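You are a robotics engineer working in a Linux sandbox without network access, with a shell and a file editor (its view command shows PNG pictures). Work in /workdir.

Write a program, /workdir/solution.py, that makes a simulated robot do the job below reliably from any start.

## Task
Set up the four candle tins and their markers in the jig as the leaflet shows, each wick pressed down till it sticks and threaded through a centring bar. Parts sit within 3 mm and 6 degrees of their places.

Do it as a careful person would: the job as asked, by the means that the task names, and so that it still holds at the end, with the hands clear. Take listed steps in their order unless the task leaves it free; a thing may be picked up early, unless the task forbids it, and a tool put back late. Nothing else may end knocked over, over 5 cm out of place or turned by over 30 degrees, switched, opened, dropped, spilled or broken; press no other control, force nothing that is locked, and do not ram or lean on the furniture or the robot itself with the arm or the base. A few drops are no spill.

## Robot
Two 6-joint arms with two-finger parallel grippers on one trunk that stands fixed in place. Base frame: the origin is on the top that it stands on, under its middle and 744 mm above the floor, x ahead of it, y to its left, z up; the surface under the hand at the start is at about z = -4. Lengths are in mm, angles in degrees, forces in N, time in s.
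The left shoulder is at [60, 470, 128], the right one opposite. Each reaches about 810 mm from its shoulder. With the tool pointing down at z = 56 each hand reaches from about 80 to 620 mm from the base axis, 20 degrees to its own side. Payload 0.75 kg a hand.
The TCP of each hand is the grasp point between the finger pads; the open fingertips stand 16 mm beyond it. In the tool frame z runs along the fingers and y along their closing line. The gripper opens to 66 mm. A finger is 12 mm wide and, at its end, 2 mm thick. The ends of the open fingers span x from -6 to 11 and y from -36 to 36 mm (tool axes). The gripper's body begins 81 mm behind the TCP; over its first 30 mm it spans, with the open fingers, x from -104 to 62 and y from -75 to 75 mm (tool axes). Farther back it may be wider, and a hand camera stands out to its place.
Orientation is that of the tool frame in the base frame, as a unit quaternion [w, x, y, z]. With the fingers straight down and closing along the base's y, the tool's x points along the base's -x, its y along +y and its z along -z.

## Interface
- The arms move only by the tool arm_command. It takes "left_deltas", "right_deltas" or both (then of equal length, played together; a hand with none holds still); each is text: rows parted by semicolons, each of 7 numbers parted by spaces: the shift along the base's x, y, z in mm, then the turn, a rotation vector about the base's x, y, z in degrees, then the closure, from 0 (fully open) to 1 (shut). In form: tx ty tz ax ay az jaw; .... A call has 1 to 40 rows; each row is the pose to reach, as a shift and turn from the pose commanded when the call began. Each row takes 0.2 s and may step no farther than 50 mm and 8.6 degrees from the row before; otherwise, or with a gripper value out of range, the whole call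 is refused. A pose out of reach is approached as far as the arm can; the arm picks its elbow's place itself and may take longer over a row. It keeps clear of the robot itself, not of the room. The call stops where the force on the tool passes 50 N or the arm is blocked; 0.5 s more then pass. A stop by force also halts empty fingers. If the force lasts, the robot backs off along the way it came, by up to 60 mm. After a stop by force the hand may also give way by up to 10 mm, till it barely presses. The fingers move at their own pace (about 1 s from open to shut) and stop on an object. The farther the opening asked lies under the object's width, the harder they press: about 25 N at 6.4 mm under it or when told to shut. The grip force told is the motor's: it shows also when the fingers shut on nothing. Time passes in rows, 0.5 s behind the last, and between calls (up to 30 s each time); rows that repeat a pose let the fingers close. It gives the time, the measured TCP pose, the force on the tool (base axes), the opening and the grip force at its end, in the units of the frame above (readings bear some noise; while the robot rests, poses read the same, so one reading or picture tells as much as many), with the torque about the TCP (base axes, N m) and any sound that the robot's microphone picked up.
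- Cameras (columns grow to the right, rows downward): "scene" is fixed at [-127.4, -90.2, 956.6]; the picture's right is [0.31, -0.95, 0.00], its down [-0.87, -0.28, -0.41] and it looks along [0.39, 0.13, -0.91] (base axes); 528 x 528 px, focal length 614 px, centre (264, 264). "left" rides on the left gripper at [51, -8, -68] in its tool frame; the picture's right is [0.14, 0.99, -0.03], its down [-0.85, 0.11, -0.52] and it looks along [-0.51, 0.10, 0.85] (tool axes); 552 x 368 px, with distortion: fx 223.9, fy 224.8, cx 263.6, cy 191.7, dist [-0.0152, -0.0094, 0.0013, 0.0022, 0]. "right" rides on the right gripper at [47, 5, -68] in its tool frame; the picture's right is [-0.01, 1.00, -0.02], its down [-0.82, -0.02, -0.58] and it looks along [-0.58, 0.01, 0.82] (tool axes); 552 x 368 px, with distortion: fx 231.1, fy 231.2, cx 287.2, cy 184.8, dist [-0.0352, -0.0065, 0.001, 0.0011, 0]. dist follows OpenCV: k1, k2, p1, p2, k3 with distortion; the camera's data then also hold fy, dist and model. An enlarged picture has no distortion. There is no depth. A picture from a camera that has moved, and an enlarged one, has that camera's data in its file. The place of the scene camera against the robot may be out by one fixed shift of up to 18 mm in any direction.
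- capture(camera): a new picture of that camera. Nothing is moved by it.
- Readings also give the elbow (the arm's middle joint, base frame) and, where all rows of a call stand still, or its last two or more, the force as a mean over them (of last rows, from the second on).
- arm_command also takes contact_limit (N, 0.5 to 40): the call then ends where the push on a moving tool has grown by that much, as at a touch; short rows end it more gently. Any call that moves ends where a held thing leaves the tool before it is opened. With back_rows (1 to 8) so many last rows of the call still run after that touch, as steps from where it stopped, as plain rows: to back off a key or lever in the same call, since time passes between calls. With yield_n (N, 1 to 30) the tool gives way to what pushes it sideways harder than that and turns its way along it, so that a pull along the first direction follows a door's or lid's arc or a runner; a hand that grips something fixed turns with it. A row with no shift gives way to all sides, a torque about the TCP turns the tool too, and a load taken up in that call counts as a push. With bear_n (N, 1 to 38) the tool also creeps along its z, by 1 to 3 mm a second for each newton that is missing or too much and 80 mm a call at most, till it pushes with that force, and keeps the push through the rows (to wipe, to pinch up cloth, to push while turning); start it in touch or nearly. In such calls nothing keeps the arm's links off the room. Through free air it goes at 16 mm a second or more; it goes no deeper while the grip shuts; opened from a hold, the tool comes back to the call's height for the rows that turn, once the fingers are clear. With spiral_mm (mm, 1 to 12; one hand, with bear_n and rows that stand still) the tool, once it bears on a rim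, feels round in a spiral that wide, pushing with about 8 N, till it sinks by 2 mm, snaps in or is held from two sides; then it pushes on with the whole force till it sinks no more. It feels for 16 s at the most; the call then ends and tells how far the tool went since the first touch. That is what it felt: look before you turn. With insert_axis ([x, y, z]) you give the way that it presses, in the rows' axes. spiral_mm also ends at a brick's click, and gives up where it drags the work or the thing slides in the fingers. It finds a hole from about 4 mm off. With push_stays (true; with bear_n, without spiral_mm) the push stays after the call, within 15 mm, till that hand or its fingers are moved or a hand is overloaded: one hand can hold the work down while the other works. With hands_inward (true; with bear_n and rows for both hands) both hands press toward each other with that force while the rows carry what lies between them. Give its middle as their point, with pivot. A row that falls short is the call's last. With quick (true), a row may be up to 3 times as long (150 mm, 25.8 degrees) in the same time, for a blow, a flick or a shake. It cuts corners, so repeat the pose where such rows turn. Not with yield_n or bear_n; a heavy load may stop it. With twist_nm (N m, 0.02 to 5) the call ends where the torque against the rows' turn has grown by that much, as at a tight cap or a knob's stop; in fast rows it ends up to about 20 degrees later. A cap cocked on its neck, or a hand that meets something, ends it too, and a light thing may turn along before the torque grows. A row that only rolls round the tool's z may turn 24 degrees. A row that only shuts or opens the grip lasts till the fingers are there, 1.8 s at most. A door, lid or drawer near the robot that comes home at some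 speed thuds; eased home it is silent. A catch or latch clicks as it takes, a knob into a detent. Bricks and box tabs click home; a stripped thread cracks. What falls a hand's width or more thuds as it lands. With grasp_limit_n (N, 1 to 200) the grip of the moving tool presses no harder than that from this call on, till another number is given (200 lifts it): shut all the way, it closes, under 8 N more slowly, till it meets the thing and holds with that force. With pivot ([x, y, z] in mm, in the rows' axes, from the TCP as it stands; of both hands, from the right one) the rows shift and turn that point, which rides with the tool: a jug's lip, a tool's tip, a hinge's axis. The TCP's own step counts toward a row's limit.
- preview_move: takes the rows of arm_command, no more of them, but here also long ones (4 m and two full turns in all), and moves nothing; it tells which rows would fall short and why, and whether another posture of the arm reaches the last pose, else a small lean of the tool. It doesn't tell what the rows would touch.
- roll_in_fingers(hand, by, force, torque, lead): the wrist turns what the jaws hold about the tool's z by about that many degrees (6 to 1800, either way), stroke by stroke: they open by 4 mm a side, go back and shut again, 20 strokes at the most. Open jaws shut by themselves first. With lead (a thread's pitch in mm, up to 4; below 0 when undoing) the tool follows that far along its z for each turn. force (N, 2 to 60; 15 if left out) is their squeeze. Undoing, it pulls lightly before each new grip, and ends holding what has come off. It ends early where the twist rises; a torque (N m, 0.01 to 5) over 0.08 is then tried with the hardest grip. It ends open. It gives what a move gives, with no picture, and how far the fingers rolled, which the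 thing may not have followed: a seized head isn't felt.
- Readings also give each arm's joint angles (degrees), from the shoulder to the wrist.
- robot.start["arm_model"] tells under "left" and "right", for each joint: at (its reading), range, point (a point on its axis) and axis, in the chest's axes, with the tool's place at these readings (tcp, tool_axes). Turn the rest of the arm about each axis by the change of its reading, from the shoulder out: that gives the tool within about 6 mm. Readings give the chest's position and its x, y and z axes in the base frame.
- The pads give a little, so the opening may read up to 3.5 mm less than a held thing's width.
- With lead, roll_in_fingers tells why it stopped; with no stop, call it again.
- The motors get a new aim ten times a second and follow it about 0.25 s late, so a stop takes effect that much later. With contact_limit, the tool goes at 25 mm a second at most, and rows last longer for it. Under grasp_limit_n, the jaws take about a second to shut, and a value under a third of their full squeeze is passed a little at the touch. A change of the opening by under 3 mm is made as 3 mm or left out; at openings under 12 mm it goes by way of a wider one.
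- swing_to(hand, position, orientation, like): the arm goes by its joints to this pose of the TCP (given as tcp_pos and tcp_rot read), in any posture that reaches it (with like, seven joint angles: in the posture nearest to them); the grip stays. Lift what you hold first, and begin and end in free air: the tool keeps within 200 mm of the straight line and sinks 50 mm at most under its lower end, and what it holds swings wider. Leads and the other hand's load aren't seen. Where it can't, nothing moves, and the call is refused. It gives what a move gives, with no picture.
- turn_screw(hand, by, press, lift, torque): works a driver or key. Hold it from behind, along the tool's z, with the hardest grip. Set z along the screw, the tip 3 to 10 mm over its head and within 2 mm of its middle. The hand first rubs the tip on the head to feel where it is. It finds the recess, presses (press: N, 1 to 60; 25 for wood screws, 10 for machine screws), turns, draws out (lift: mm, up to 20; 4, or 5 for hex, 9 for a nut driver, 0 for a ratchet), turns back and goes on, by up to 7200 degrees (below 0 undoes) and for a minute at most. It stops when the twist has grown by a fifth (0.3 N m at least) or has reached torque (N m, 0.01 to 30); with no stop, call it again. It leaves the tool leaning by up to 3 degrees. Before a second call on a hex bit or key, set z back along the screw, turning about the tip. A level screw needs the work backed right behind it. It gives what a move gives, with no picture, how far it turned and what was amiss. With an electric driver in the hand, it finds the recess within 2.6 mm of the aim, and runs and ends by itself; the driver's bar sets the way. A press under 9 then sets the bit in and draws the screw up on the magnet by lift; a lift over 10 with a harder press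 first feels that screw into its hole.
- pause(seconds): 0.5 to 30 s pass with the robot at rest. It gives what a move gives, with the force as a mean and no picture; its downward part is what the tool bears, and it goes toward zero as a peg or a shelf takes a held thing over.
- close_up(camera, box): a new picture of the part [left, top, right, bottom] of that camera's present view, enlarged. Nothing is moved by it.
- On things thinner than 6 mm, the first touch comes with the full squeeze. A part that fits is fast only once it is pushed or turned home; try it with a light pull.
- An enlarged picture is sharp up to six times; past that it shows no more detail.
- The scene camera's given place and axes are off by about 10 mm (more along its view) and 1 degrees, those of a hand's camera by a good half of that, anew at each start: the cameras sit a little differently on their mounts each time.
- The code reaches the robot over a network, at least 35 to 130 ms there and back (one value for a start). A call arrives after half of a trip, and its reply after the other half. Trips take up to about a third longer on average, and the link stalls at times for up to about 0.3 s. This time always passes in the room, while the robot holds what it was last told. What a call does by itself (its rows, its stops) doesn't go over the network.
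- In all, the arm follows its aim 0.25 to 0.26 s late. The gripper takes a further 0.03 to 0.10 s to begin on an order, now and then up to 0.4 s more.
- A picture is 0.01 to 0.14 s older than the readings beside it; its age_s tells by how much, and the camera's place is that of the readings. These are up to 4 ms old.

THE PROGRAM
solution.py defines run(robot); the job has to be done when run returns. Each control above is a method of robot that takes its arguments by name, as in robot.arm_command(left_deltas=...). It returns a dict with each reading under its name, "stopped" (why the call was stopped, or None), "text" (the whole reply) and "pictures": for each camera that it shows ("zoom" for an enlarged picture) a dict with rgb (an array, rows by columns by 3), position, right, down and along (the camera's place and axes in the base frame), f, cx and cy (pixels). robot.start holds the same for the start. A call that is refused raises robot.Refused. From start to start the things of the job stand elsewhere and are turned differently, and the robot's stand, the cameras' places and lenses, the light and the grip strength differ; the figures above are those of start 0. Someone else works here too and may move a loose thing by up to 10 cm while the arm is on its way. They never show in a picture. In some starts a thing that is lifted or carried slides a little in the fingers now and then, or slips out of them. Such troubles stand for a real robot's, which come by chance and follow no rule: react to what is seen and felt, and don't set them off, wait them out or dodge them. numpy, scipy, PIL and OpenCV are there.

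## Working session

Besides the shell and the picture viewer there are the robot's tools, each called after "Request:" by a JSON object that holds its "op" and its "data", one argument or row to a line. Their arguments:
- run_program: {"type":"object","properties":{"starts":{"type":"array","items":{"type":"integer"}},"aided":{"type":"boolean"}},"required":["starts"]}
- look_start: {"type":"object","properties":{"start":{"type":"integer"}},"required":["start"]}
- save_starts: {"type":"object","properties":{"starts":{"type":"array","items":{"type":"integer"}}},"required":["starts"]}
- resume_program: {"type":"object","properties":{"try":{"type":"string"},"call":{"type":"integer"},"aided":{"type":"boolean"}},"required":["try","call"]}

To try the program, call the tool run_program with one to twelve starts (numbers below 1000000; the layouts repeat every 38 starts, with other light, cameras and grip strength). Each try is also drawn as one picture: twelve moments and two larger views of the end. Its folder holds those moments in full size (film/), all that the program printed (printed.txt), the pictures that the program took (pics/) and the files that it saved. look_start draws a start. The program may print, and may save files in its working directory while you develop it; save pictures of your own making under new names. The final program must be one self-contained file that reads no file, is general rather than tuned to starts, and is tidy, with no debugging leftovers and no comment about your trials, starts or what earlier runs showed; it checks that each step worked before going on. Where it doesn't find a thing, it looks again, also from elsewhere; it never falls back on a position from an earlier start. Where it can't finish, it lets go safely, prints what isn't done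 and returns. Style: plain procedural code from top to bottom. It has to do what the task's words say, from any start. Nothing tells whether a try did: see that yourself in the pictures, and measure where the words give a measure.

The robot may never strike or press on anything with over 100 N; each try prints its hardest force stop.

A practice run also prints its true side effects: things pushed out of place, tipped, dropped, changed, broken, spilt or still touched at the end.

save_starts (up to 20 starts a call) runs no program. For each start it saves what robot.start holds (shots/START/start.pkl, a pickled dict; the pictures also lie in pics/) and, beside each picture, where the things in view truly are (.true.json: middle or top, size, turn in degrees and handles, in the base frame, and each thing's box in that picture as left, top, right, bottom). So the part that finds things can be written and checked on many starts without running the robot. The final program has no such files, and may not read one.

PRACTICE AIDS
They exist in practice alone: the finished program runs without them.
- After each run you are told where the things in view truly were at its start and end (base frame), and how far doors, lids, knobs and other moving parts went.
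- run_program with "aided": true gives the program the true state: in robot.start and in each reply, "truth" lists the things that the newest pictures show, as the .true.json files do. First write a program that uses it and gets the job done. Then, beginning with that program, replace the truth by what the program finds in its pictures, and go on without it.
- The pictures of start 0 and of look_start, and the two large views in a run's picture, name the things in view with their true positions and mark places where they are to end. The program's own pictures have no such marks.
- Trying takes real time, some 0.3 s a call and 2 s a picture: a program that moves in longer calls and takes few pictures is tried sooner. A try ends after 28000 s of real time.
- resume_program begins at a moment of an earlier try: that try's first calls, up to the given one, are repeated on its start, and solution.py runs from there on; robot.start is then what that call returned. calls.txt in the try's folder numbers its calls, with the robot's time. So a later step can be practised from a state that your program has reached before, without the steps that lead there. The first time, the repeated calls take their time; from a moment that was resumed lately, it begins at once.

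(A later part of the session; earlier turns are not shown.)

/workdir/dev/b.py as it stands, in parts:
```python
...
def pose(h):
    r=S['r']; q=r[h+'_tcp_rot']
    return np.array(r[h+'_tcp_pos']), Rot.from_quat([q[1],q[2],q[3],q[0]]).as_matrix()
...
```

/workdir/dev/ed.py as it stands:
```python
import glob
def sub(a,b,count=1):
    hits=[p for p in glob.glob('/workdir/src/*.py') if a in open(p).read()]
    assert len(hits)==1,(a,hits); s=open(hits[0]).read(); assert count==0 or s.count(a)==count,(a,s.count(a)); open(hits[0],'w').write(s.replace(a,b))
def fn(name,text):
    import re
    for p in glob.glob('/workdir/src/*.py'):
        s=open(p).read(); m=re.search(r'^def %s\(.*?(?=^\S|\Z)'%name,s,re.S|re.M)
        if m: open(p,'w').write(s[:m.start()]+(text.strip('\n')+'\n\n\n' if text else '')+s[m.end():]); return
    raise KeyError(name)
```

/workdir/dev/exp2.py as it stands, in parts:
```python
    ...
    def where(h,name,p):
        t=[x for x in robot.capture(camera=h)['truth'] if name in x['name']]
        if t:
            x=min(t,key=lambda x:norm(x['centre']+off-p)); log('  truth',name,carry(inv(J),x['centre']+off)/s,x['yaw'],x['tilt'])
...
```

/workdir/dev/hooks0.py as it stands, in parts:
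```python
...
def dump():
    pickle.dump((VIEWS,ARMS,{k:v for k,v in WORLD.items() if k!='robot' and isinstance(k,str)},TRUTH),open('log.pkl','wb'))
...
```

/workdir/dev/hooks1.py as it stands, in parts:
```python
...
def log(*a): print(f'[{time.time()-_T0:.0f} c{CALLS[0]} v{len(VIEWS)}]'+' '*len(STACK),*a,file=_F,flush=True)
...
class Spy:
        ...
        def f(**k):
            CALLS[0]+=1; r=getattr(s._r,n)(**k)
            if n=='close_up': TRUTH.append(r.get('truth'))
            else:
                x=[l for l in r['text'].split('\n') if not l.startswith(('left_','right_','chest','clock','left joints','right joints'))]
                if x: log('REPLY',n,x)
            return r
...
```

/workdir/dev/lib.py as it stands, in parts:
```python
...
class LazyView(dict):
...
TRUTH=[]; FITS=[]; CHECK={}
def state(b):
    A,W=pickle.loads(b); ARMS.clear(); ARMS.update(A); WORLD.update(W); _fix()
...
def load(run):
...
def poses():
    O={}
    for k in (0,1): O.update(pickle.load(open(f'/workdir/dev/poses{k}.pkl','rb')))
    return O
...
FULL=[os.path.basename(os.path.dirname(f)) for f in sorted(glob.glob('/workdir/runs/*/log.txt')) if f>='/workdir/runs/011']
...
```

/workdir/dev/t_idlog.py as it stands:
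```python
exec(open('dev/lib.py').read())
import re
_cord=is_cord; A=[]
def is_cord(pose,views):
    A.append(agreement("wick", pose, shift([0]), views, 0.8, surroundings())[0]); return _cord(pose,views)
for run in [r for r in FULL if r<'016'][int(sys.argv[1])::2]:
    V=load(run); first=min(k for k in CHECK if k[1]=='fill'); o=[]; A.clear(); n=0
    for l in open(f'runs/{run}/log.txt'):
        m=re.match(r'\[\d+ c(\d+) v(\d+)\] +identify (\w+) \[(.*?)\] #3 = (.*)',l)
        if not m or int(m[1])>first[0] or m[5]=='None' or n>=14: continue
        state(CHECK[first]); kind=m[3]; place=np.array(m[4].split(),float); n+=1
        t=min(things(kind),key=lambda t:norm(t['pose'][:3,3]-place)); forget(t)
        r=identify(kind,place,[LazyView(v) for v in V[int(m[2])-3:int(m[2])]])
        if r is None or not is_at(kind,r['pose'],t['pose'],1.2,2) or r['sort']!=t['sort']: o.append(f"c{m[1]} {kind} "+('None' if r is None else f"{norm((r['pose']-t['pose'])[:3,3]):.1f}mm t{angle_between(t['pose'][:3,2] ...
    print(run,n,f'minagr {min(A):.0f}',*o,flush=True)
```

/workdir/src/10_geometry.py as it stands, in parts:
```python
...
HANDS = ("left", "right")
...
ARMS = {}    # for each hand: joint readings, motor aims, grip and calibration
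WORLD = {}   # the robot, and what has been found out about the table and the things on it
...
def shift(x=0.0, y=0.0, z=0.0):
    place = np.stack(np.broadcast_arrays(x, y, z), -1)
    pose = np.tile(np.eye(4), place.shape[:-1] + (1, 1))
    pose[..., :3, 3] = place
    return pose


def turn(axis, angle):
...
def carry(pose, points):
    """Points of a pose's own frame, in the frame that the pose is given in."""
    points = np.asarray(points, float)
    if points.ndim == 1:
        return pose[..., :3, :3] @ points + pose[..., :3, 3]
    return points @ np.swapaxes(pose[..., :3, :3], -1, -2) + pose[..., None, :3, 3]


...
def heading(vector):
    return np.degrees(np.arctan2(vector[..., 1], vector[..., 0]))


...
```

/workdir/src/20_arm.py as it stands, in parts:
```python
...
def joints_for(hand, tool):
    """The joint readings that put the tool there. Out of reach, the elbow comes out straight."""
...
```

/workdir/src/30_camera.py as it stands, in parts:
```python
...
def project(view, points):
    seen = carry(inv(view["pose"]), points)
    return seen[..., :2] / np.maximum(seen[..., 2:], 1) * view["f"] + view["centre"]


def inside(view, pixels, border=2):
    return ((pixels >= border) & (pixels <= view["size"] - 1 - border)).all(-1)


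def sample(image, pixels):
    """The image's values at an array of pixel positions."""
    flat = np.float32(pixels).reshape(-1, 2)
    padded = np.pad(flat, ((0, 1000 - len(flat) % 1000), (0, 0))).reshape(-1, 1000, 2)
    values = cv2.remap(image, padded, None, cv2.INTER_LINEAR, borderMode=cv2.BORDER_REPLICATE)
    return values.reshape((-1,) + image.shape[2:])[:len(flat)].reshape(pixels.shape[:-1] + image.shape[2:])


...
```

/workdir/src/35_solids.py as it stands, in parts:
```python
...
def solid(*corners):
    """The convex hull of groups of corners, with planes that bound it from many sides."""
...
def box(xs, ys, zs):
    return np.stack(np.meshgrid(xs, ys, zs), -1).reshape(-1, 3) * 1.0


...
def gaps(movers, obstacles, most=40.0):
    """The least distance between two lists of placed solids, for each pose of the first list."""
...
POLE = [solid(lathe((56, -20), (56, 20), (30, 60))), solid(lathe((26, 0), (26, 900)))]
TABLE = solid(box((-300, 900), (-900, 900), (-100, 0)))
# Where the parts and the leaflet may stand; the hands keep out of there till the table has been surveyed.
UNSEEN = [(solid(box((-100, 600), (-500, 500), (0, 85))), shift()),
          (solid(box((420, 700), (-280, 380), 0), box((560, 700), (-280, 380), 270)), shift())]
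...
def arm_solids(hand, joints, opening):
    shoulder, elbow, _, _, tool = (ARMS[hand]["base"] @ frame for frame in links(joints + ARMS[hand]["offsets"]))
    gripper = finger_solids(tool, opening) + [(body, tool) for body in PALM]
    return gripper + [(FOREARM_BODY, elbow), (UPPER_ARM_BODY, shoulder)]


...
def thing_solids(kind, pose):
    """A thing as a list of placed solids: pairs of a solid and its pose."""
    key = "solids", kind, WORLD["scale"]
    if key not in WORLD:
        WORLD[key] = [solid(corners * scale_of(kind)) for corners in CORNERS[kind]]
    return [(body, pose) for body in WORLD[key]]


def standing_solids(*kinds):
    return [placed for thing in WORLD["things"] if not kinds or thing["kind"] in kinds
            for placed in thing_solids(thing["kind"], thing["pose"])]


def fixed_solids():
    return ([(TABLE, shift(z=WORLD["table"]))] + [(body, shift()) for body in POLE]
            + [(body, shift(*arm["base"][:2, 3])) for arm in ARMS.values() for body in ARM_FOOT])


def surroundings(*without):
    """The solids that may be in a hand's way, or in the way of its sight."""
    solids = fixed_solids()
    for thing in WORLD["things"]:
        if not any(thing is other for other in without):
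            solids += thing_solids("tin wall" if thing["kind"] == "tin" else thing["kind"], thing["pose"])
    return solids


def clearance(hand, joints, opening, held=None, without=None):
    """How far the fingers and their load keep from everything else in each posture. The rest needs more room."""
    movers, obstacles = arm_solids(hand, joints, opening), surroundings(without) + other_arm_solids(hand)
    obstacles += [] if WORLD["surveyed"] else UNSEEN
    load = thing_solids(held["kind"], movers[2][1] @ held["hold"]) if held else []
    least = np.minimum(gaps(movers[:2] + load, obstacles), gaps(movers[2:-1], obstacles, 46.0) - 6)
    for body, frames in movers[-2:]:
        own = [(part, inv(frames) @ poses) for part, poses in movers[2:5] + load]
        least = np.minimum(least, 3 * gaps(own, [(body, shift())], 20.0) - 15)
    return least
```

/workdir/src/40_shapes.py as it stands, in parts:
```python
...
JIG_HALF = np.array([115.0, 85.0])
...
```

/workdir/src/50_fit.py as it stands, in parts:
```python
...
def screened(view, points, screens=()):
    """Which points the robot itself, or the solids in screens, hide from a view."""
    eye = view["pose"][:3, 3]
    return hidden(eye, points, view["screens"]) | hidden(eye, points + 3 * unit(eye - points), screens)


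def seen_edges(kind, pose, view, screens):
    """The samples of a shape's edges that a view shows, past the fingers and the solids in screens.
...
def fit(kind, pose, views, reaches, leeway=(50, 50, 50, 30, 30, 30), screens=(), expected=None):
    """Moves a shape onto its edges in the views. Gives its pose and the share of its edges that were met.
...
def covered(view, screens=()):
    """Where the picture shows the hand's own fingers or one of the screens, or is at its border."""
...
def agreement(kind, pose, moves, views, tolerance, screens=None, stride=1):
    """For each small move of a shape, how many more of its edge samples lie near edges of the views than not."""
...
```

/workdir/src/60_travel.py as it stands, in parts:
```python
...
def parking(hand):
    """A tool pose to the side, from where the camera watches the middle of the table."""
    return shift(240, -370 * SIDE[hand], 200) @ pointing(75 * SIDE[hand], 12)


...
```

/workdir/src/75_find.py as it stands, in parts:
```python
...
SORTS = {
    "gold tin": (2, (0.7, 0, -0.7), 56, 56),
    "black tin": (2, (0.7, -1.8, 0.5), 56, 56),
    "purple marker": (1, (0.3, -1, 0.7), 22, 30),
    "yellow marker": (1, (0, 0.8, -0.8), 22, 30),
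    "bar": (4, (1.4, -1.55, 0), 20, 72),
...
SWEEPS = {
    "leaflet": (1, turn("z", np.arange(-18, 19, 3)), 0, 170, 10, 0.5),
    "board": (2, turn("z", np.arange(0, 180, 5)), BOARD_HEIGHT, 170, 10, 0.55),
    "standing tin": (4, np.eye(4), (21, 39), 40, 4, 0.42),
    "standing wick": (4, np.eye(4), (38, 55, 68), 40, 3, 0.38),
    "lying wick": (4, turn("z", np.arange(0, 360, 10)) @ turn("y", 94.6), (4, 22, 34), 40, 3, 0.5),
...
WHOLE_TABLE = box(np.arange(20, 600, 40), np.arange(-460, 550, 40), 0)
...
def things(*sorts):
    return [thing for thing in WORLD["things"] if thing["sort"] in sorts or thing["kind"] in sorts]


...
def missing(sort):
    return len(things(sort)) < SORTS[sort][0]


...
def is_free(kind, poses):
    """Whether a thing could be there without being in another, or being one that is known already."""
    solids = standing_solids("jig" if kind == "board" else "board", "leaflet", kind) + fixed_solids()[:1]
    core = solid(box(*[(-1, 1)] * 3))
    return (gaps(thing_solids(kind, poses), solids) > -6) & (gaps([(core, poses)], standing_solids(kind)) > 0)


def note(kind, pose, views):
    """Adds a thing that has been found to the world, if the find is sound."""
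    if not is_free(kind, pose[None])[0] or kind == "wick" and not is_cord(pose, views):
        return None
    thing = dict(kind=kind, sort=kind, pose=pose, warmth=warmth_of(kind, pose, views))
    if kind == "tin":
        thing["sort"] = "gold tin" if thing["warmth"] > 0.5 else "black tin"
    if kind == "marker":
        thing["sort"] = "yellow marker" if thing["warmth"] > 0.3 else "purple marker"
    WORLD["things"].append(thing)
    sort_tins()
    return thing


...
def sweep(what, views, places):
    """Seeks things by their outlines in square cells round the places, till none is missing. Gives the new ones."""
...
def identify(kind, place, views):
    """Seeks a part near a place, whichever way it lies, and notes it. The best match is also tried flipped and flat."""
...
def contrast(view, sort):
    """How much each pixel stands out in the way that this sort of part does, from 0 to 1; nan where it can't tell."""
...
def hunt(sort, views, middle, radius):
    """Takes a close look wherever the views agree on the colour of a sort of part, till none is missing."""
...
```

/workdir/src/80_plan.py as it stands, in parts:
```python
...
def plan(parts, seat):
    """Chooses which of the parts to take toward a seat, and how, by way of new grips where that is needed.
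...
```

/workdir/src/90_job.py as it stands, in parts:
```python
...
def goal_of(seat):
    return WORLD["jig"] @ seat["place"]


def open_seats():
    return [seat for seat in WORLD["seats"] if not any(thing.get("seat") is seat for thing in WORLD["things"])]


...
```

View /tmp/m.png

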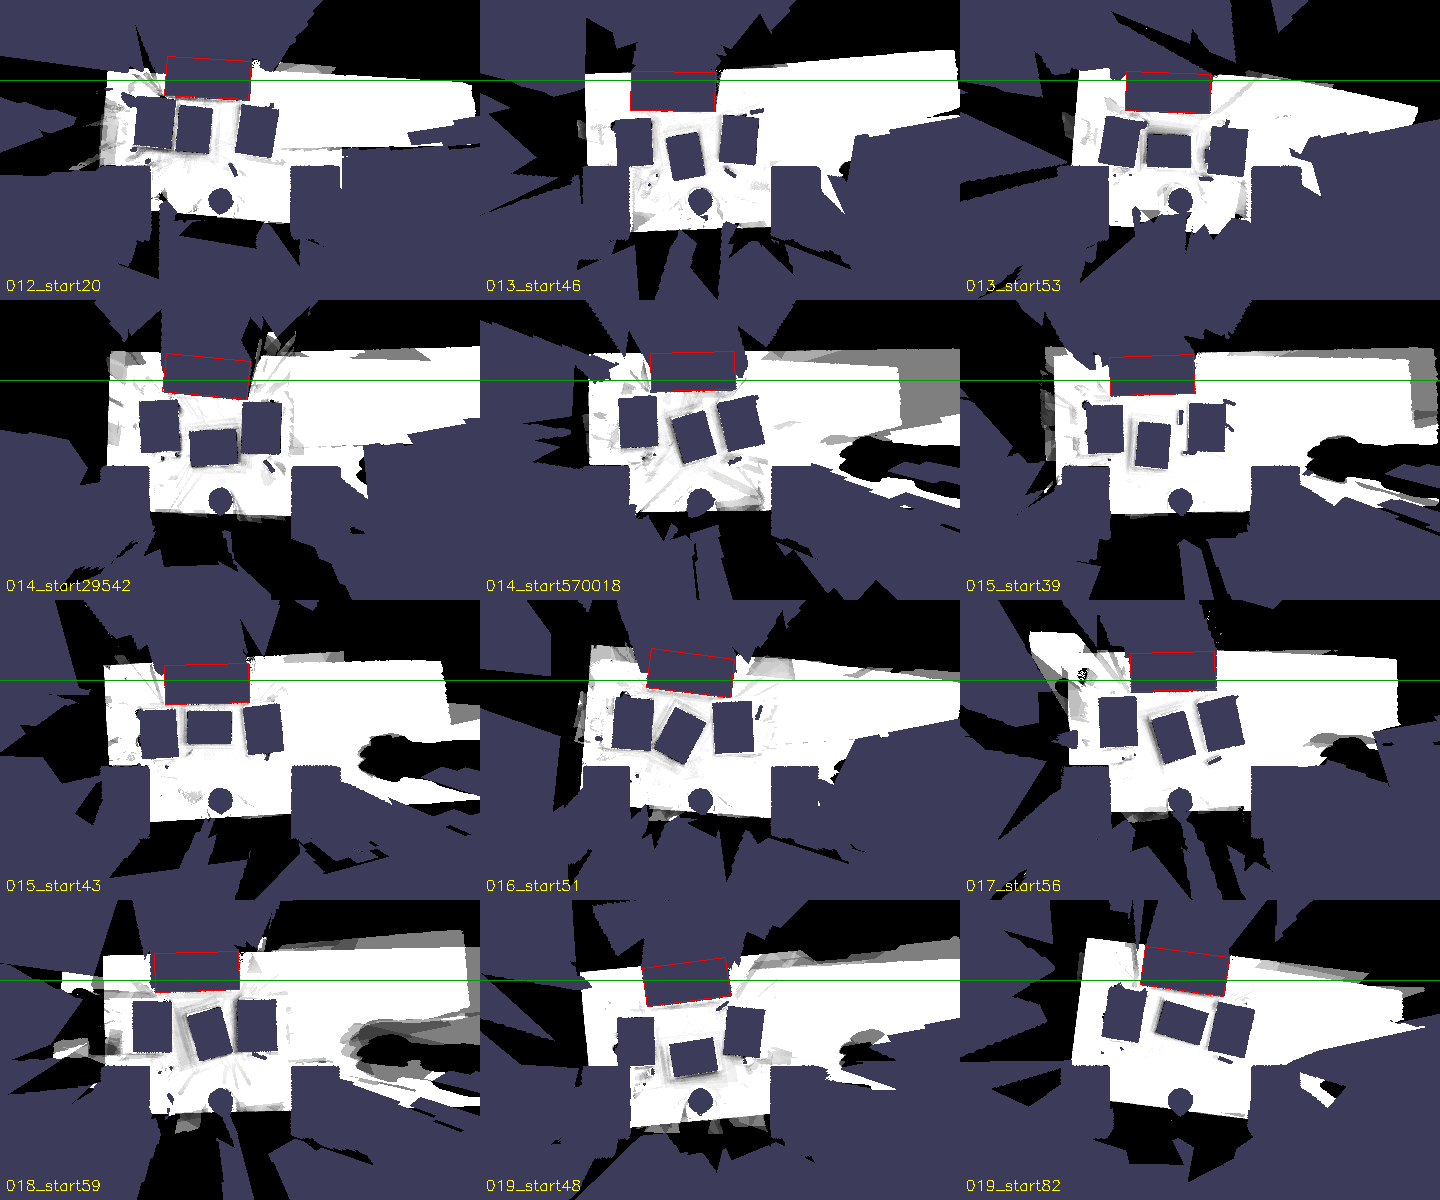

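```bash
cd /workdir && export OMP_NUM_THREADS=1 OPENBLAS_NUM_THREADS=1; cat > dev/t_wall2.py <<'E'
exec(open('dev/lib.py').read())
G,O=pickle.load(open('/tmp/wall.pkl','rb')); W={}
for run,(g,L) in O.items():
    ys=np.arange(-800,520,10.); best=(-1,)
    at=lambda x,y:g[np.int32(np.clip((1000-x)/5,0,299).round()),np.int32(((1100-y)/5).round())]
    for a in np.arange(-14,14.1,.5):
        for x0 in np.arange(560,820,3.):
            x=x0-ys*np.tan(np.radians(a)); s=np.nansum((at(x-6,ys)>.9)*(1-at(x+6,ys)**3))
            if s>best[0]: best=(s,x0,a)
    Wl=shift(best[1])@turn('z',best[2]); W[run]=Wl; rel=inv(Wl)@L
    V=load(run); first=min(c for c in CHECK if c[1]=='fill'); X=[]
    for v in V:
        P=np.concatenate([carry(inv(Wl)@p,b['corners']) for b,p in arm_solids(v['hand'],v['joints'],66)]); X.append(P[:,0].max())
    state(CHECK[first]); n=sum(v['call']<=first[0] for v in V)
    print(run,f"s{best[0]:.0f} wall {best[1]:.0f} {best[2]:.1f} leaflet d {-rel[0,3]:.0f} y {L[1,3]:.0f} ang {heading(rel[:3,0]):.1f} | part gap {-max(carry(inv(Wl),t['pose'][:3,3])[0] for t in things(*SORTS)):.0f} arm gap {-max(X[:n]):.0f} {-max(X[n:]):.0f}")
pickle.dump(W,open('/tmp/walls.pkl','wb'))
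E
python3 dev/t_wall2.py
```

```text
011_start25 s55 wall 716 2.0 leaflet d 226 y 21 ang 0.1 | part gap 250 arm gap 98 162
012_start10 s51 wall 653 0.0 leaflet d 157 y 56 ang 7.2 | part gap 184 arm gap 64 118
012_start17 s50 wall 674 -5.5 leaflet d 211 y -8 ang -2.7 | part gap 238 arm gap 137 123
012_start20 s48 wall 671 -4.0 leaflet d 162 y 65 ang 0.7 | part gap 195 arm gap 36 89
013_start41 s47 wall 626 -7.0 leaflet d 177 y 29 ang 1.7 | part gap 214 arm gap -36 93
013_start44 s46 wall 713 -8.5 leaflet d 160 y -10 ang 0.4 | part gap 206 arm gap 93 71
013_start46 s53 wall 632 6.5 leaflet d 169 y 135 ang -7.2 | part gap 218 arm gap -2 98
013_start50 s43 wall 725 -6.5 leaflet d 220 y 6 ang 4.0 | part gap 279 arm gap 47 135
013_start52 s37 wall 662 0.0 leaflet d 185 y -52 ang 3.0 | part gap 246 arm gap 101 88
013_start53 s43 wall 647 -5.0 leaflet d 211 y 63 ang 2.8 | part gap 257 arm gap 75 103
014_start12673 s37 wall 686 -1.0 leaflet d 186 y 46 ang 2.7 | part gap 234 arm gap -10 148
014_start1998 s85 wall 665 -2.0 leaflet d 192 y 34 ang 0.2 | part gap 246 arm gap 114 157
014_start29542 s46 wall 731 -2.0 leaflet d 212 y 76 ang -3.1 | part gap 259 arm gap 110 133
014_start342059 s58 wall 737 1.5 leaflet d 188 y 114 ang 0.4 | part gap 279 arm gap 187 138
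014_start3838 s54 wall 659 -6.0 leaflet d 185 y 77 ang 6.1 | part gap 227 arm gap 41 110
014_start570018 s56 wall 716 -3.0 leaflet d 171 y 32 ang 4.5 | part gap 202 arm gap 111 128
014_start760442 s55 wall 740 -1.5 leaflet d 192 y 51 ang 0.3 | part gap 264 arm gap 123 135
014_start89119 s50 wall 740 -2.0 leaflet d 230 y 36 ang -0.8 | part gap 281 arm gap 123 151
015_start39 s44 wall 737 -2.0 leaflet d 215 y 137 ang 3.7 | part gap 240 arm gap 128 78
015_start40 s59 wall 644 -7.5 leaflet d 190 y -6 ang 0.6 | part gap 257 arm gap 20 21
015_start42 s78 wall 653 -4.0 leaflet d 192 y -7 ang -0.1 | part gap 286 arm gap 12 72
015_start43 s52 wall 686 0.5 leaflet d 203 y 63 ang 0.9 | part gap 220 arm gap 29 53
016_start45 s63 wall 737 0.0 leaflet d 195 y 112 ang 0.8 | part gap 284 arm gap 106 86
016_start49 s44 wall 698 1.5 leaflet d 181 y 35 ang 4.1 | part gap 235 arm gap 112 0
016_start51 s35 wall 779 -8.5 leaflet d 246 y 58 ang 1.7 | part gap 292 arm gap 116 98
017_start47 s53 wall 725 -3.5 leaflet d 216 y 36 ang 1.0 | part gap 257 arm gap 74 151
017_start54 s64 wall 728 -2.0 leaflet d 210 y 75 ang -3.1 | part gap 256 arm gap 114 130
017_start56 s58 wall 761 -2.5 leaflet d 216 y 32 ang 4.0 | part gap 249 arm gap 167 191
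017_start57 s48 wall 701 0.5 leaflet d 201 y 48 ang 1.1 | part gap 255 arm gap 59 133
018_start48 s36 wall 665 1.0 leaflet d 169 y 56 ang 6.4 | part gap 198 arm gap 72 24
018_start59 s76 wall 740 1.5 leaflet d 191 y 114 ang 0.2 | part gap 282 arm gap 175 111
018_start60 s46 wall 659 -2.0 leaflet d 186 y 35 ang 0.2 | part gap 228 arm gap 25 61
018_start62 s47 wall 722 0.0 leaflet d 172 y 51 ang -1.2 | part gap 236 arm gap 131 54
019_start48 s38 wall 638 3.5 leaflet d 139 y 57 ang 3.9 | part gap 175 arm gap 22 9
019_start62 s48 wall 722 0.0 leaflet d 172 y 51 ang -1.1 | part gap 237 arm gap 132 4
019_start79 s49 wall 629 -7.5 leaflet d 181 y 29 ang 2.0 | part gap 215 arm gap -28 -55
019_start82 s43 wall 734 -10.0 leaflet d 180 y -11 ang 2.0 | part gap 224 arm gap 66 -56
```

```bash
cd /workdir && export OMP_NUM_THREADS=1 OPENBLAS_NUM_THREADS=1; cat > dev/t_wall3.py <<'E'
exec(open('dev/lib.py').read())
W={}
for run in FULL:
    V=load(run); first=min(c for c in CHECK if c[1]=='fill'); state(CHECK[first]); L=things('leaflet')[0]['pose']
    ys=np.arange(-750,540,15.); A=np.arange(-13,13.1,.25); X0=np.arange(570,820,1.5); xs=np.arange(380,1020,1.5); M=np.zeros((len(xs),len(ys)))
    P=np.dstack([*np.meshgrid(xs,ys,indexing='ij'),np.full(M.shape,WORLD['table'])])
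    for v in [v for v in V if v['call']<=first[0] and 'survey' in v['tag']]:
        px=project(v,P); ok=inside(v,px)&(carry(inv(v['pose']),P)[...,2]>20)
        if ok.sum()<50: continue
        ok[ok]=sample(np.float32(covered(v,fixed_solids()[1:]+standing_solids())),px[ok])==0
        c=np.log(sample(v['rgb'],px)+5); g=np.where(ok,c[...,1]-c[...,0],np.nan); M[2:-2]+=np.clip(np.nan_to_num(g[:-4]-g[4:]),-.2,.2)
    S=np.array([M[np.int32(((X0[:,None]-ys*np.tan(np.radians(a))-380)/1.5).round()),np.arange(len(ys))].sum(1) for a in A]); i,j=np.unravel_index(S.argmax(),S.shape)
    Wl=W[run]=shift(X0[j])@turn('z',A[i]); rel=inv(Wl)@L
    X=[np.concatenate([carry(inv(Wl)@p,b['corners']) for b,p in arm_solids(v['hand'],v['joints'],66)])[:,0].max() for v in V]
    print(run[:3],run[9:],f"s{S.max():.0f} w {X0[j]:.0f} {A[i]:.1f} d {-rel[0,3]:.0f} a {heading(rel[:3,0]):.1f} gap {-max(X):.0f}",end=' | ')
pickle.dump(W,open('/tmp/walls.pkl','wb'))
E
python3 dev/t_wall3.py; cat dev/t_plan.py; cat src/70_calib.py | sed -n '1,123p' | grep -n "viewpoints\|face(\|def " 
```

```text
011 25 s8 w 705 0.5 d 215 a 1.6 gap 100 | 012 10 s8 w 700 5.8 d 198 a 1.5 gap 76 | 012 17 s7 w 672 -6.2 d 208 a -1.9 gap 114 | 012 20 s5 w 712 -4.2 d 204 a 1.0 gap 75 | 013 41 s13 w 648 -4.0 d 198 a -1.3 gap 10 | 013 44 s3 w 765 -8.8 d 212 a 0.7 gap 121 | 013 46 s20 w 652 1.8 d 201 a -2.5 gap 28 | 013 50 s12 w 704 -3.0 d 200 a 0.5 gap 51 | 013 52 s15 w 692 -1.8 d 213 a 4.7 gap 116 | 013 53 s14 w 645 -4.8 d 209 a 2.5 gap 75 | 014 12673 s13 w 711 2.0 d 209 a -0.3 gap 40 | 014 1998 s21 w 663 -1.8 d 190 a -0.1 gap 109 | 014 29542 s13 w 732 -1.8 d 213 a -3.3 gap 112 | 014 342059 s12 w 740 1.5 d 191 a 0.4 gap 141 | 014 3838 s18 w 680 -3.2 d 202 a 3.4 gap 80 | 014 570018 s10 w 742 0.8 d 196 a 0.8 gap 138 | 014 760442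 s21 w 740 -1.2 d 191 a 0.0 gap 121 | 014 89119 s15 w 730 -3.5 d 221 a 0.7 gap 105 | 015 39 s18 w 738 1.0 d 209 a 0.7 gap 95 | 015 40 s21 w 650 -6.5 d 196 a -0.4 gap 35 | 015 42 s25 w 654 -4.0 d 193 a -0.1 gap 13 | 015 43 s19 w 710 3.2 d 223 a -1.8 gap 52 | 016 45 s17 w 738 -0.2 d 197 a 1.1 gap 86 | 016 49 s13 w 716 3.2 d 197 a 2.3 gap 29 | 016 51 s8 w 740 -4.2 d 205 a -2.6 gap 89 | 017 47 s17 w 729 -3.5 d 220 a 1.0 gap 78 | 017 54 s14 w 730 -2.0 d 212 a -3.1 gap 116 | 017 56 s13 w 744 0.8 d 198 a 0.7 gap 164 | 017 57 s14 w 711 2.2 d 209 a -0.7 gap 53 | 018 48 s14 w 700 5.8 d 199 a 1.6 gap 22 | 018 59 s16 w 738 1.5 d 189 a 0.2 gap 109 | 018 60 s16 w 663 -2.0 d 190 a 0.2 gap 29 | 018 62 s10 w 740 -1.2 d 191 a 0.1 gap 78 | 019 48 s14 w 700 5.8 d 198 a 1.7 gap 56 | 019 62 s10 w 741 -1.2 d 192 a 0.1 gap 26 | 019 79 s19 w 645 -4.0 d 196 a -1.5 gap -15 | 019 82 s18 w 756 -7.2 d 204 a -0.7 gap -4 | exec(open('dev/lib.py').read())
for r in RUNS[int(sys.argv[1])::2]:
    world(r); t0=time.time(); out=[]
    for sort,seat in seats():
        for k in range(6):
            m=plan([p for p in things(sort) if not p.get('seated')],WORLD['jig']@seat)
            if m is None: out.append('NONE '+sort); break
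            out.append(brief(m)); m['part']['pose']=m['goal']
            if m['final']: m['part']['seated']=True; break
    print(r[4:],round(time.time()-t0),*out,flush=True)
import resource; print(resource.getrusage(0).ru_maxrss/1e3)
8:def jig_corners():
12:def from_above(view, image, frame, half, step):
20:def best_rectangle(image, frame, step, half_size, yaws):
35:def spot_jig(view, guess, half, yaws, least_share=0.66):
50:def find_jig():
64:def calibration_poses(hand):
83:def calibration_misses(values, sightings, jig):
99:def calibrate():
```

```bash
cd /workdir && export OMP_NUM_THREADS=1 OPENBLAS_NUM_THREADS=1; python3 - <<'E'
import sys; sys.path.insert(0,'dev')
from ed import *
sub('''TABLE = solid(box((-300, 900), (-900, 900), (-100, 0)))
''','''TABLE = solid(box((-300, 900), (-900, 900), (-100, 0)))
WALL = solid(box((0, 400), (-1200, 1200), (-100, 1200)))
''')
sub('''def surroundings(*without):''','''def wall_solids():
    """Where the wall may be: it runs just behind the leaflet's stand, perhaps a little askew either way."""
    place, askew = (things("leaflet")[0]["pose"] @ shift(185), 5) if things("leaflet") else (shift(635), 8)
    return [(WALL, place @ turn("z", angle)) for angle in (-askew, askew)]


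def surroundings(*without):''')
sub('''    obstacles += [] if WORLD["surveyed"] else UNSEEN
''','''    obstacles += wall_solids() + ([] if WORLD["surveyed"] else UNSEEN)
''')
E
sed -n 50,123p src/70_calib.py
cat > dev/t_bars.py <<'E'
exec(open('dev/lib.py').read())
import re
D=[]; _note=note
def note(kind,pose,views):
    global R
    scr=surroundings(); s=fit(kind,pose,views,[.8],(.1,)*6,scr)[1]; line=carry(pose,box(np.arange(-30,31,4),(-3,3),2.5))
    vals=[sample(contrast(v,'bar'),project(v,line))[~screened(v,line,scr)] for v in views]
    cols=np.log(np.concatenate([sample(v['rgb'],project(v,line))[~screened(v,line,scr)] for v in views]+[[(1,1,1)]])+3)
    R=dict(pose=pose,share=s,agr=agreement(kind,pose,shift([0]),views,.8,scr)[0],n=[len(seen_edges(kind,pose,v,scr)[0]) for v in views],gap=gaps(thing_solids(kind,pose[None]),standing_solids('jig'))[0],con=[np.mean(x) if len(x) else 0 for x in vals],rg=np.median(cols[:,0]-cols[:,1]),ns=[v['n'] for v in views])
    return _note(kind,pose,views)
for run in [r for r in FULL if r>'015'][int(sys.argv[1])::2]:
    V=load(run); k=0
    for l in open(f'runs/{run}/log.txt'):
        m=re.match(r'\[\d+ c(\d+) v(\d+)\] +identify bar .* = bar',l)
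        if not m or (int(m[1]),'args') not in CHECK: continue
        k+=1
        if k>16 and k%2: continue
        c=int(m[1]); state(CHECK[c,'identify']); kind,place,ns=CHECK[c,'args']; R=None
        if identify(kind,place,[LazyView(V[n]) for n in ns]) is None: continue
        T=[x for n in ns for x in TRUTH[n] or [] if x['name'].endswith('bar')]
        if TRUTH[ns[0]] is None: continue
        D.append(dict(R,run=run,c=c,err=min([norm(x['centre']-R['pose'][:3,3]) for x in T]+[99])))
    pickle.dump(D,open(f'/tmp/bars{sys.argv[1]}.pkl','wb'))
E
(python3 dev/t_bars.py 0 & python3 dev/t_bars.py 1; wait) 2>&1 | tail
```

```text
def find_jig():
    """Looks over the table from high up, with either hand and from several places, till the jig is seen."""
    for pitch, swing in ((14, 0), (0, 0), (26, 0), (14, 25), (14, -25), (32, 15)):
        for hand in HANDS:
            yaw = (62 + swing) * SIDE[hand]
            travel(hand, shift(*ARMS[hand]["shoulder"][:2], 280) @ turn("z", yaw) @ shift(x=440) @ pointing(0, pitch))
            middle = shift(300, 40, WORLD["table"] + JIG_HEIGHT)
            WORLD["jig"] = spot_jig(shoot(hand, middle[:3, 3], 300), middle, 330, np.arange(0, 180, 4))
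            park(hand)
            if WORLD["jig"] is not None:
                return True
    return False


def calibration_poses(hand):
    """Tool poses that look at the jig, each as unlike the earlier ones as it can be."""
    low, high = [-130, -35, -20, -0.3, -0.3, 200], [130, 25, 20, 0.0, 0.3, 340]
    yaw, pitch, roll, up, side, distance = np.random.default_rng(0).uniform(low, high, (6000, 6)).T
    centre = WORLD["jig"][:3, 3]
    target = ARMS[hand]["mount"][:3, 3] + unit(np.c_[up, side, np.ones(len(up))]) * distance[:, None]
    tools = shift(*centre) @ pointing(heading(centre - ARMS[hand]["shoulder"]) + yaw, pitch, roll) @ shift(*-target.T)
    wrists = carry(tools, [0, 0, -150])
    tools = tools[(joint_margin(joints_for(hand, tools)) > 3) & (tools[:, 2, 3] > 125)
                  & (abs(tools[:, 0, 3] - 275) < 145) & (abs(wrists[:, 0] - 285) < 135)]
    joints = joints_for(hand, tools)
    joints = (joints - joints.mean(0)) / joints.std(0)
    chosen = [norm(joints, axis=1).argmin()]
    while len(chosen) < 28:
        chosen.append(norm(joints[:, None] - joints[chosen], axis=2).min(1).argmax())
    first = sorted(chosen[1:CALIBRATION_VIEWS], key=lambda index: joints[index, 5])
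    return tools[chosen[:1] + first + chosen[CALIBRATION_VIEWS:]]


def calibration_misses(values, sightings, jig):
    """Takes on the values for jig, scale and arms, and tells how well the sightings then agree."""
    WORLD.update(jig=jig @ shift(*values[:3]) @ turn("z", values[3]), scale=1 + values[4] / 100)
    misses = [values[5:]]
    for hand, errors in zip(HANDS, values[5:].reshape(2, -1) * ARM_ERRORS):
        arm = ARMS[hand]
        arm.update(offsets=errors[:6], lens_error=to_pose(errors[6:12]),
                   base=shift(*arm["shoulder"]) @ to_pose(np.r_[errors[12:], 0]))
        joints, mounts, seen = map(np.array, zip(*sightings[hand]))
        seen[:, :3, 3] *= WORLD["scale"]
        miss = inv(WORLD["jig"]) @ tool_pose(hand, joints) @ mounts @ arm["lens_error"] @ seen
        miss = np.c_[miss[:, :3, 3], Rotation.from_matrix(miss[:, :3, :3]).as_rotvec(degrees=True)]
        misses.append((miss / [0.2, 0.2, 0.2, 0.07, 0.07, 0.03]).ravel())
    return np.concatenate(misses)


def calibrate():
    """Looks at the jig from many sides to learn the arms' true geometry and the kit's scale."""
    jig = WORLD["jig"] = level(WORLD["jig"], WORLD["table"] + JIG_HEIGHT)
    sightings = {hand: [] for hand in HANDS}
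    for hand in HANDS:
        for tool in calibration_poses(hand):
            if len(sightings[hand]) < CALIBRATION_VIEWS and travel(hand, tool):
                view = shoot(hand, jig_corners(), 25)
                pose = spot_jig(view, WORLD["jig"], 210, np.arange(-9, 10, 3))
                if pose is not None:
                    WORLD["jig"] = pose
                    seen = inv(view["pose"]) @ pose
                    seen[:3, 3] /= WORLD["scale"]
                    sightings[hand].append((view["joints"], view["mount"], seen))
        park(hand)
        WORLD["jig"] = jig
        if len(sightings[hand]) < 8:
            return False
    values = least_squares(calibration_misses, np.zeros(39), method="lm", args=(sightings, jig)).x
    values = least_squares(calibration_misses, values, loss="cauchy", f_scale=3, x_scale="jac", args=(sightings, jig)).x
    misses = calibration_misses(values, sightings, jig)
    WORLD["table"] = WORLD["jig"][2, 3] - JIG_HEIGHT * WORLD["scale"]
    return np.percentile(abs(misses), 80) < 3 and abs(values[5:]).max() < 6
```

```bash
cd /workdir && cat > /tmp/b.py <<'E'
import pickle,numpy as np
np.set_printoptions(precision=2,suppress=True,linewidth=200)
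D=pickle.load(open('/tmp/bars0.pkl','rb'))+pickle.load(open('/tmp/bars1.pkl','rb'))
F=lambda d:[d['share'],d['agr'],sum(d['n']),sorted(d['n'])[-2],d['gap'],sorted(d['con'])[-2],d['rg']]
for lab,S in (('good',[d for d in D if d['err']<9]),('bad',[d for d in D if d['err']>=9])):
    print(lab,len(S),'share agr n n2 gap con2 rg'); print(np.percentile([F(d) for d in S],[0,3,10,50,90,97,100],axis=0).T)
print('weak good'); [print(d['run'],d['c'],d['pose'][:3,3],np.array(F(d))) for d in sorted([d for d in D if d['err']<9],key=lambda d:d['agr'])[:6]]
print('strong bad'); [print(d['run'],d['c'],d['pose'][:3,3],round(d['err']),np.array(F(d))) for d in sorted([d for d in D if d['err']>=9],key=lambda d:-d['agr'])[:8]]
E
python3 /tmp/b.py
```

```text
good 214 share agr n n2 gap con2 rg
[[  0.53   0.67   0.75   0.88   0.95   0.97   0.98]
 [ 34.94  71.51  85.38 108.99 127.14 138.24 170.74]
 [188.   266.39 274.   283.5  336.   353.61 389.  ]
 [ 66.    90.39  94.    94.   107.7  123.61 131.  ]
 [ -1.77  14.15  36.43  40.    40.    40.    40.  ]
 [   nan    nan    nan    nan    nan    nan    nan]
 [  0.06   0.12   0.22   0.29   0.34   0.36   0.41]]
bad 61 share agr n n2 gap con2 rg
[[  0.48   0.49   0.53   0.68   0.86   0.91   0.97]
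 [  6.28   7.42  11.09  25.36  42.11  59.18 163.75]
 [ 32.    53.4   75.   138.   229.   305.6  396.  ]
 [  3.    10.    26.    54.    84.   101.2  132.  ]
 [-20.63 -18.69 -17.64 -14.49  -8.3   40.    40.  ]
 [   nan    nan    nan    nan    nan    nan    nan]
 [ -0.2   -0.02   0.     0.     0.18   0.26   0.29]]
weak good
018_start59 193 [ 224.07 -194.41    6.85] [  0.53  34.94 328.   106.    40.     0.99   0.23]
018_start59 1007 [ 223.04 -193.75    5.14] [  0.57  42.5  327.   107.    40.     1.     0.24]
018_start59 866 [410.64 -39.25   5.51] [  0.71  55.64 333.   106.    14.19   1.     0.26]
018_start62 640 [466.42 -88.03   1.67] [  0.74  67.88 351.   120.    29.61   1.     0.3 ]
016_start45 1299 [ 426.6  -207.19   18.8 ] [  0.87  68.88 275.    94.    40.     0.91   0.27]
019_start79 612 [106.42 -85.92  -1.94] [  0.65  69.41 276.    94.    40.     1.     0.27]
strong bad
019_start82 2054 [186.17 -41.85   2.67] 99 [  0.88 163.75 384.   130.    40.     1.     0.2 ]
018_start59 1452 [ 140.76 -239.78    5.11] 99 [  0.64 107.09 396.   132.    40.     1.     0.29]
019_start82 2581 [ 399.39 -124.51    0.  ] 99 [  0.81  47.2  125.    51.   -13.1    0.     0.  ]
019_start79 1235 [371.88  11.75   8.71] 93 [  0.79  44.79 135.    56.   -14.34   0.     0.  ]
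019_start79 1221 [383.96  16.61   9.69] 97 [  0.7   43.42 167.    59.   -14.49   0.     0.  ]
019_start82 1445 [ 405.01 -125.47   -1.29] 99 [  0.78  42.38 138.    53.   -11.84   0.    -0.02]
019_start82 2492 [297.85 -53.52   0.24] 90 [  0.91  42.11  96.    48.   -14.51   0.     0.  ]
019_start79 2566 [197.41 127.71   7.73] 56 [  0.7   42.   162.    59.   -15.91   0.     0.  ]
```

```bash
cd /workdir && export OMP_NUM_THREADS=1 OPENBLAS_NUM_THREADS=1; python3 - <<'E'
import sys; sys.path.insert(0,'dev')
from ed import *
fn('is_free','''def is_free(kind, poses):
    """Whether a thing could be there: not in another, not one that is known already, and in the jig only from above."""
    others = standing_solids("jig" if kind == "board" else "board", "leaflet", kind) + fixed_solids()[:1]
    solids, core = thing_solids(kind, poses), [(solid(box(*[(-1, 1)] * 3)), poses)]
    buried = (gaps(solids, standing_solids("jig")) < -5) & (poses[:, 2, 3] < WORLD["jig"][2, 3] - 2)
    return (gaps(solids, others) > -6) & (gaps(core, standing_solids(kind)) > 0) & ~buried''')
E
(python3 dev/t_bars.py 0 & python3 dev/t_bars.py 1; wait) 2>&1 | tail; sed -i 's/\[:8\]/[:14]/' /tmp/b.py; python3 /tmp/b.py
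```

```text
good 214 share agr n n2 gap con2 rg
[[  0.53   0.67   0.75   0.88   0.95   0.97   0.98]
 [ 34.94  71.51  85.38 108.99 127.14 138.24 170.74]
 [188.   266.39 274.   283.5  336.   353.61 389.  ]
 [ 66.    90.39  94.    94.   107.7  123.61 131.  ]
 [ -1.76  14.15  36.43  40.    40.    40.    40.  ]
 [   nan    nan    nan    nan    nan    nan    nan]
 [  0.06   0.12   0.22   0.29   0.34   0.36   0.41]]
bad 13 share agr n n2 gap con2 rg
[[  0.46   0.46   0.47   0.51   0.62   0.8    0.88]
 [-21.89 -20.99 -18.23  -1.55  90.08 143.35 163.75]
 [ 37.    88.12 180.   249.   369.   391.68 396.  ]
 [ 18.    34.56  64.6   90.   124.4  131.28 132.  ]
 [-35.4  -28.33 -15.28 -10.35  40.    40.    40.  ]
 [   nan    nan    nan    nan    nan    nan    nan]
 [ -0.03   0.05   0.18   0.24   0.27   0.28   0.29]]
weak good
018_start59 193 [ 224.07 -194.41    6.85] [  0.53  34.94 328.   106.    40.     0.99   0.23]
018_start59 1007 [ 223.04 -193.75    5.14] [  0.57  42.5  327.   107.    40.     1.     0.24]
018_start59 866 [410.64 -39.25   5.51] [  0.71  55.64 333.   106.    14.19   1.     0.26]
018_start62 640 [466.42 -88.03   1.67] [  0.74  67.88 351.   120.    29.61   1.     0.3 ]
016_start45 1299 [ 426.6  -207.19   18.8 ] [  0.87  68.88 275.    94.    40.     0.91   0.27]
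019_start79 612 [106.42 -85.92  -1.94] [  0.65  69.41 276.    94.    40.     1.     0.27]
strong bad
019_start82 2054 [186.17 -41.85   2.67] 99 [  0.88 163.75 384.   130.    40.     1.     0.2 ]
018_start59 1452 [ 140.76 -239.78    5.11] 99 [  0.64 107.09 396.   132.    40.     1.     0.29]
019_start79 1773 [442.86 -76.87  27.78] 41 [  0.49  22.07 286.    94.    40.      nan   0.27]
019_start79 2071 [426.   -48.02  43.13] 45 [  0.49  17.4  249.    90.    35.68    nan   0.18]
019_start79 1817 [443.41 -65.83  27.54] 34 [  0.56  16.49 282.    94.    40.      nan   0.24]
019_start79 2566 [199.1  110.2   19.35] 38 [  0.51   0.36  37.    18.   -35.4    0.    -0.03]
019_start79 1221 [382.77  17.96  19.91] 94 [  0.46  -1.55 237.    78.   -12.86   0.32   0.26]
019_start79 2538 [198.55 123.4   19.17] 45 [  0.49  -2.85 179.    67.   -13.41   0.5    0.25]
019_start79 2253 [198.39 123.36  18.5 ] 45 [  0.53  -5.86 184.    64.   -13.16   0.78   0.25]
019_start82 1701 [296.33 -60.8   23.  ] 89 [  0.47 -11.29 234.    87.   -10.35   0.25   0.19]
019_start79 2390 [199.81 125.94  18.3 ] 47 [  0.47 -13.65 221.    80.   -15.75   0.76   0.24]
019_start82 2478 [296.49 -60.45  22.49] 89 [  0.53 -19.37 277.    94.   -11.03   0.2    0.2 ]
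018_start59 1528 [386.69 145.3   32.69] 67 [  0.54 -21.89 309.   102.    -3.44   0.12   0.25]
```

```bash
cd /workdir && export OMP_NUM_THREADS=1 OPENBLAS_NUM_THREADS=1; grep -c "wall_solids\|buried" src/*.py | grep -v ":0"; python3 - <<'E'
import sys; sys.path.insert(0,'dev')
from ed import *
fn('is_cord','''def is_plain(kind, pose, views):
    """Any straight edge suits a bar or a wick, so much of it has to show, and more still of a wick that isn't pale."""
    screens, least = surroundings(), 27
    if kind == "wick":
        line = carry(pose, box(0, 0, np.arange(-24, 35, 4)))
        pale = [sample(contrast(view, kind), project(view, line))[~screened(view, line, screens)] for view in views]
        least += 15 * (sum(np.sum(values > 0.4) > max(0.6 * len(values), 3) for values in pale) < 2)
    return agreement(kind, pose, shift([0]), views, 0.8, screens)[0] > least''')
sub('kind == "wick" and not is_cord(pose, views)','kind in ("bar", "wick") and not is_plain(kind, pose, views)')
E
sed -i 's/_cord=is_cord/_cord=is_plain/; s/def is_cord(pose,views)/def is_plain(kind,pose,views)/; s/agreement("wick", pose/agreement(kind, pose/; s/_cord(pose,views)/_cord(kind,pose,views)/' dev/t_idlog.py
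cat > dev/t_vote.py <<'E'
exec(open('dev/lib.py').read())
if len(sys.argv)>1: exec(open(sys.argv[1]).read())
P=[]
look_round=lambda *a:[]
def identify(k,p,v): P.append(p)
for run,true,c0 in (('019_start79',[317,82,28],1029),('019_start82',[377,-23,32],1399)):
    V=load(run); out=[]
    for c,n in sorted(CHECK):
        if n in('survey','seek') and c>c0:
            state(CHECK[c,n]); views=[LazyView(v) for v in V if v['call']>c][:24 if n=='survey' else 4]
            WORLD['things']=[t for t in WORLD['things'] if t['kind']!='bar' or 'seat' in t or (gaps(thing_solids('bar',t['pose'][None]),standing_solids('jig'))[0]>3)]
            if sum(inside(v,project(v,np.array(true,float))) for v in views)<3 or not missing('bar'): continue
            P.clear(); t0=time.time(); hunt('bar',views,np.array(true,float),800 if n=='survey' else 180)
            d=norm(np.array(P)-true,axis=1); out.append(f"{n[:2]}:{np.argmax(d<22) if d.min()<22 else '-'}({time.time()-t0:.0f}s)")
    print(run,*out)
    state(CHECK[max(k for k in CHECK if k[1]=='fill')]); WORLD['things']=[t for t in WORLD['things'] if t['kind']!='bar' or 'seat' in t]
    for h in HANDS: ARMS[h]['joints']=joints_for(h,parking(h))
    for roll in (90,-90):
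        part=dict(kind='bar',sort='bar',pose=shift(*true)@turn('z',-160 if '79' in run else -103)@turn('x',roll)); m=plan([part],goal_of(open_seats()[0])); print(' plan',m and (m['hand'],m['final']))
E
python3 dev/t_vote.py
```

```text
src/35_solids.py:2
src/75_find.py:2
019_start79 se:-(0s) se:4(0s) su:-(2s) su:-(2s) se:-(0s) su:-(2s) su:-(2s) su:-(2s) se:-(0s) su:-(2s) su:-(2s) su:-(2s)
 plan ('left', np.False_)
 plan ('left', np.False_)
019_start82 se:-(0s) su:-(2s) su:-(2s) su:-(2s) su:-(2s) se:-(0s) su:-(2s) su:-(2s) su:-(2s) su:-(2s)
 plan ('right', np.False_)
 plan ('right', np.False_)
```

```bash
cd /workdir && export OMP_NUM_THREADS=1 OPENBLAS_NUM_THREADS=1; cat > dev/t_barsweep.py <<'E'
exec(open('dev/lib.py').read())
SWEEPS.setdefault("lying bar",(4,(turn("z",np.arange(0,360,10))[:,None]@turn("x",[0,90,180])).reshape(-1,4,4),(38.5,),40,3,.45))
run,true,c0=(('019_start79',[317,82,28],1029),('019_start82',[377,-23,32],1399))[int(sys.argv[1])]
V=load(run); out=[]
for c,n in sorted(CHECK):
    if n in('survey','seek','review') and c>c0:
        state(CHECK[c,n]); views=[LazyView(v) for v in V if v['call']>c and 'follow_jig' not in v['tag']][:24 if n=='survey' else 4]
        WORLD['things']=[t for t in WORLD['things'] if t['kind']!='bar' or 'seat' in t]
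        if sum(inside(v,project(v,np.array(true,float))) for v in views)<2: continue
        cells=WHOLE_TABLE[(abs(carry(inv(WORLD['jig']),WHOLE_TABLE)[:,:2])<JIG_HALF+15).all(1)]
        t0=time.time(); F=sweep('lying bar',views,cells)
        out.append(f"{n[:2]}:{[int(norm(f['pose'][:3,3]-true)) for f in F]}({time.time()-t0:.0f}s)")
print(run,*out)
E
(python3 dev/t_barsweep.py 0 & python3 dev/t_barsweep.py 1; wait) 2>&1 | tail
```

```text
019_start82 se:[1](14s) su:[1](44s) su:[1](41s) re:[1](12s) su:[1](40s) su:[1](44s) se:[1](14s) su:[1](38s) su:[1](36s) re:[1](10s) su:[1](34s) su:[1](38s) re:[1](9s)
019_start79 se:[0](12s) se:[0](10s) su:[0](46s) su:[0](47s) se:[0](13s) su:[0](46s) su:[0](41s) su:[0](39s) re:[0](10s) su:[0](39s) se:[5](9s) su:[0](35s) re:[0](11s) su:[0](37s) su:[0](38s) re:[0](11s)
```

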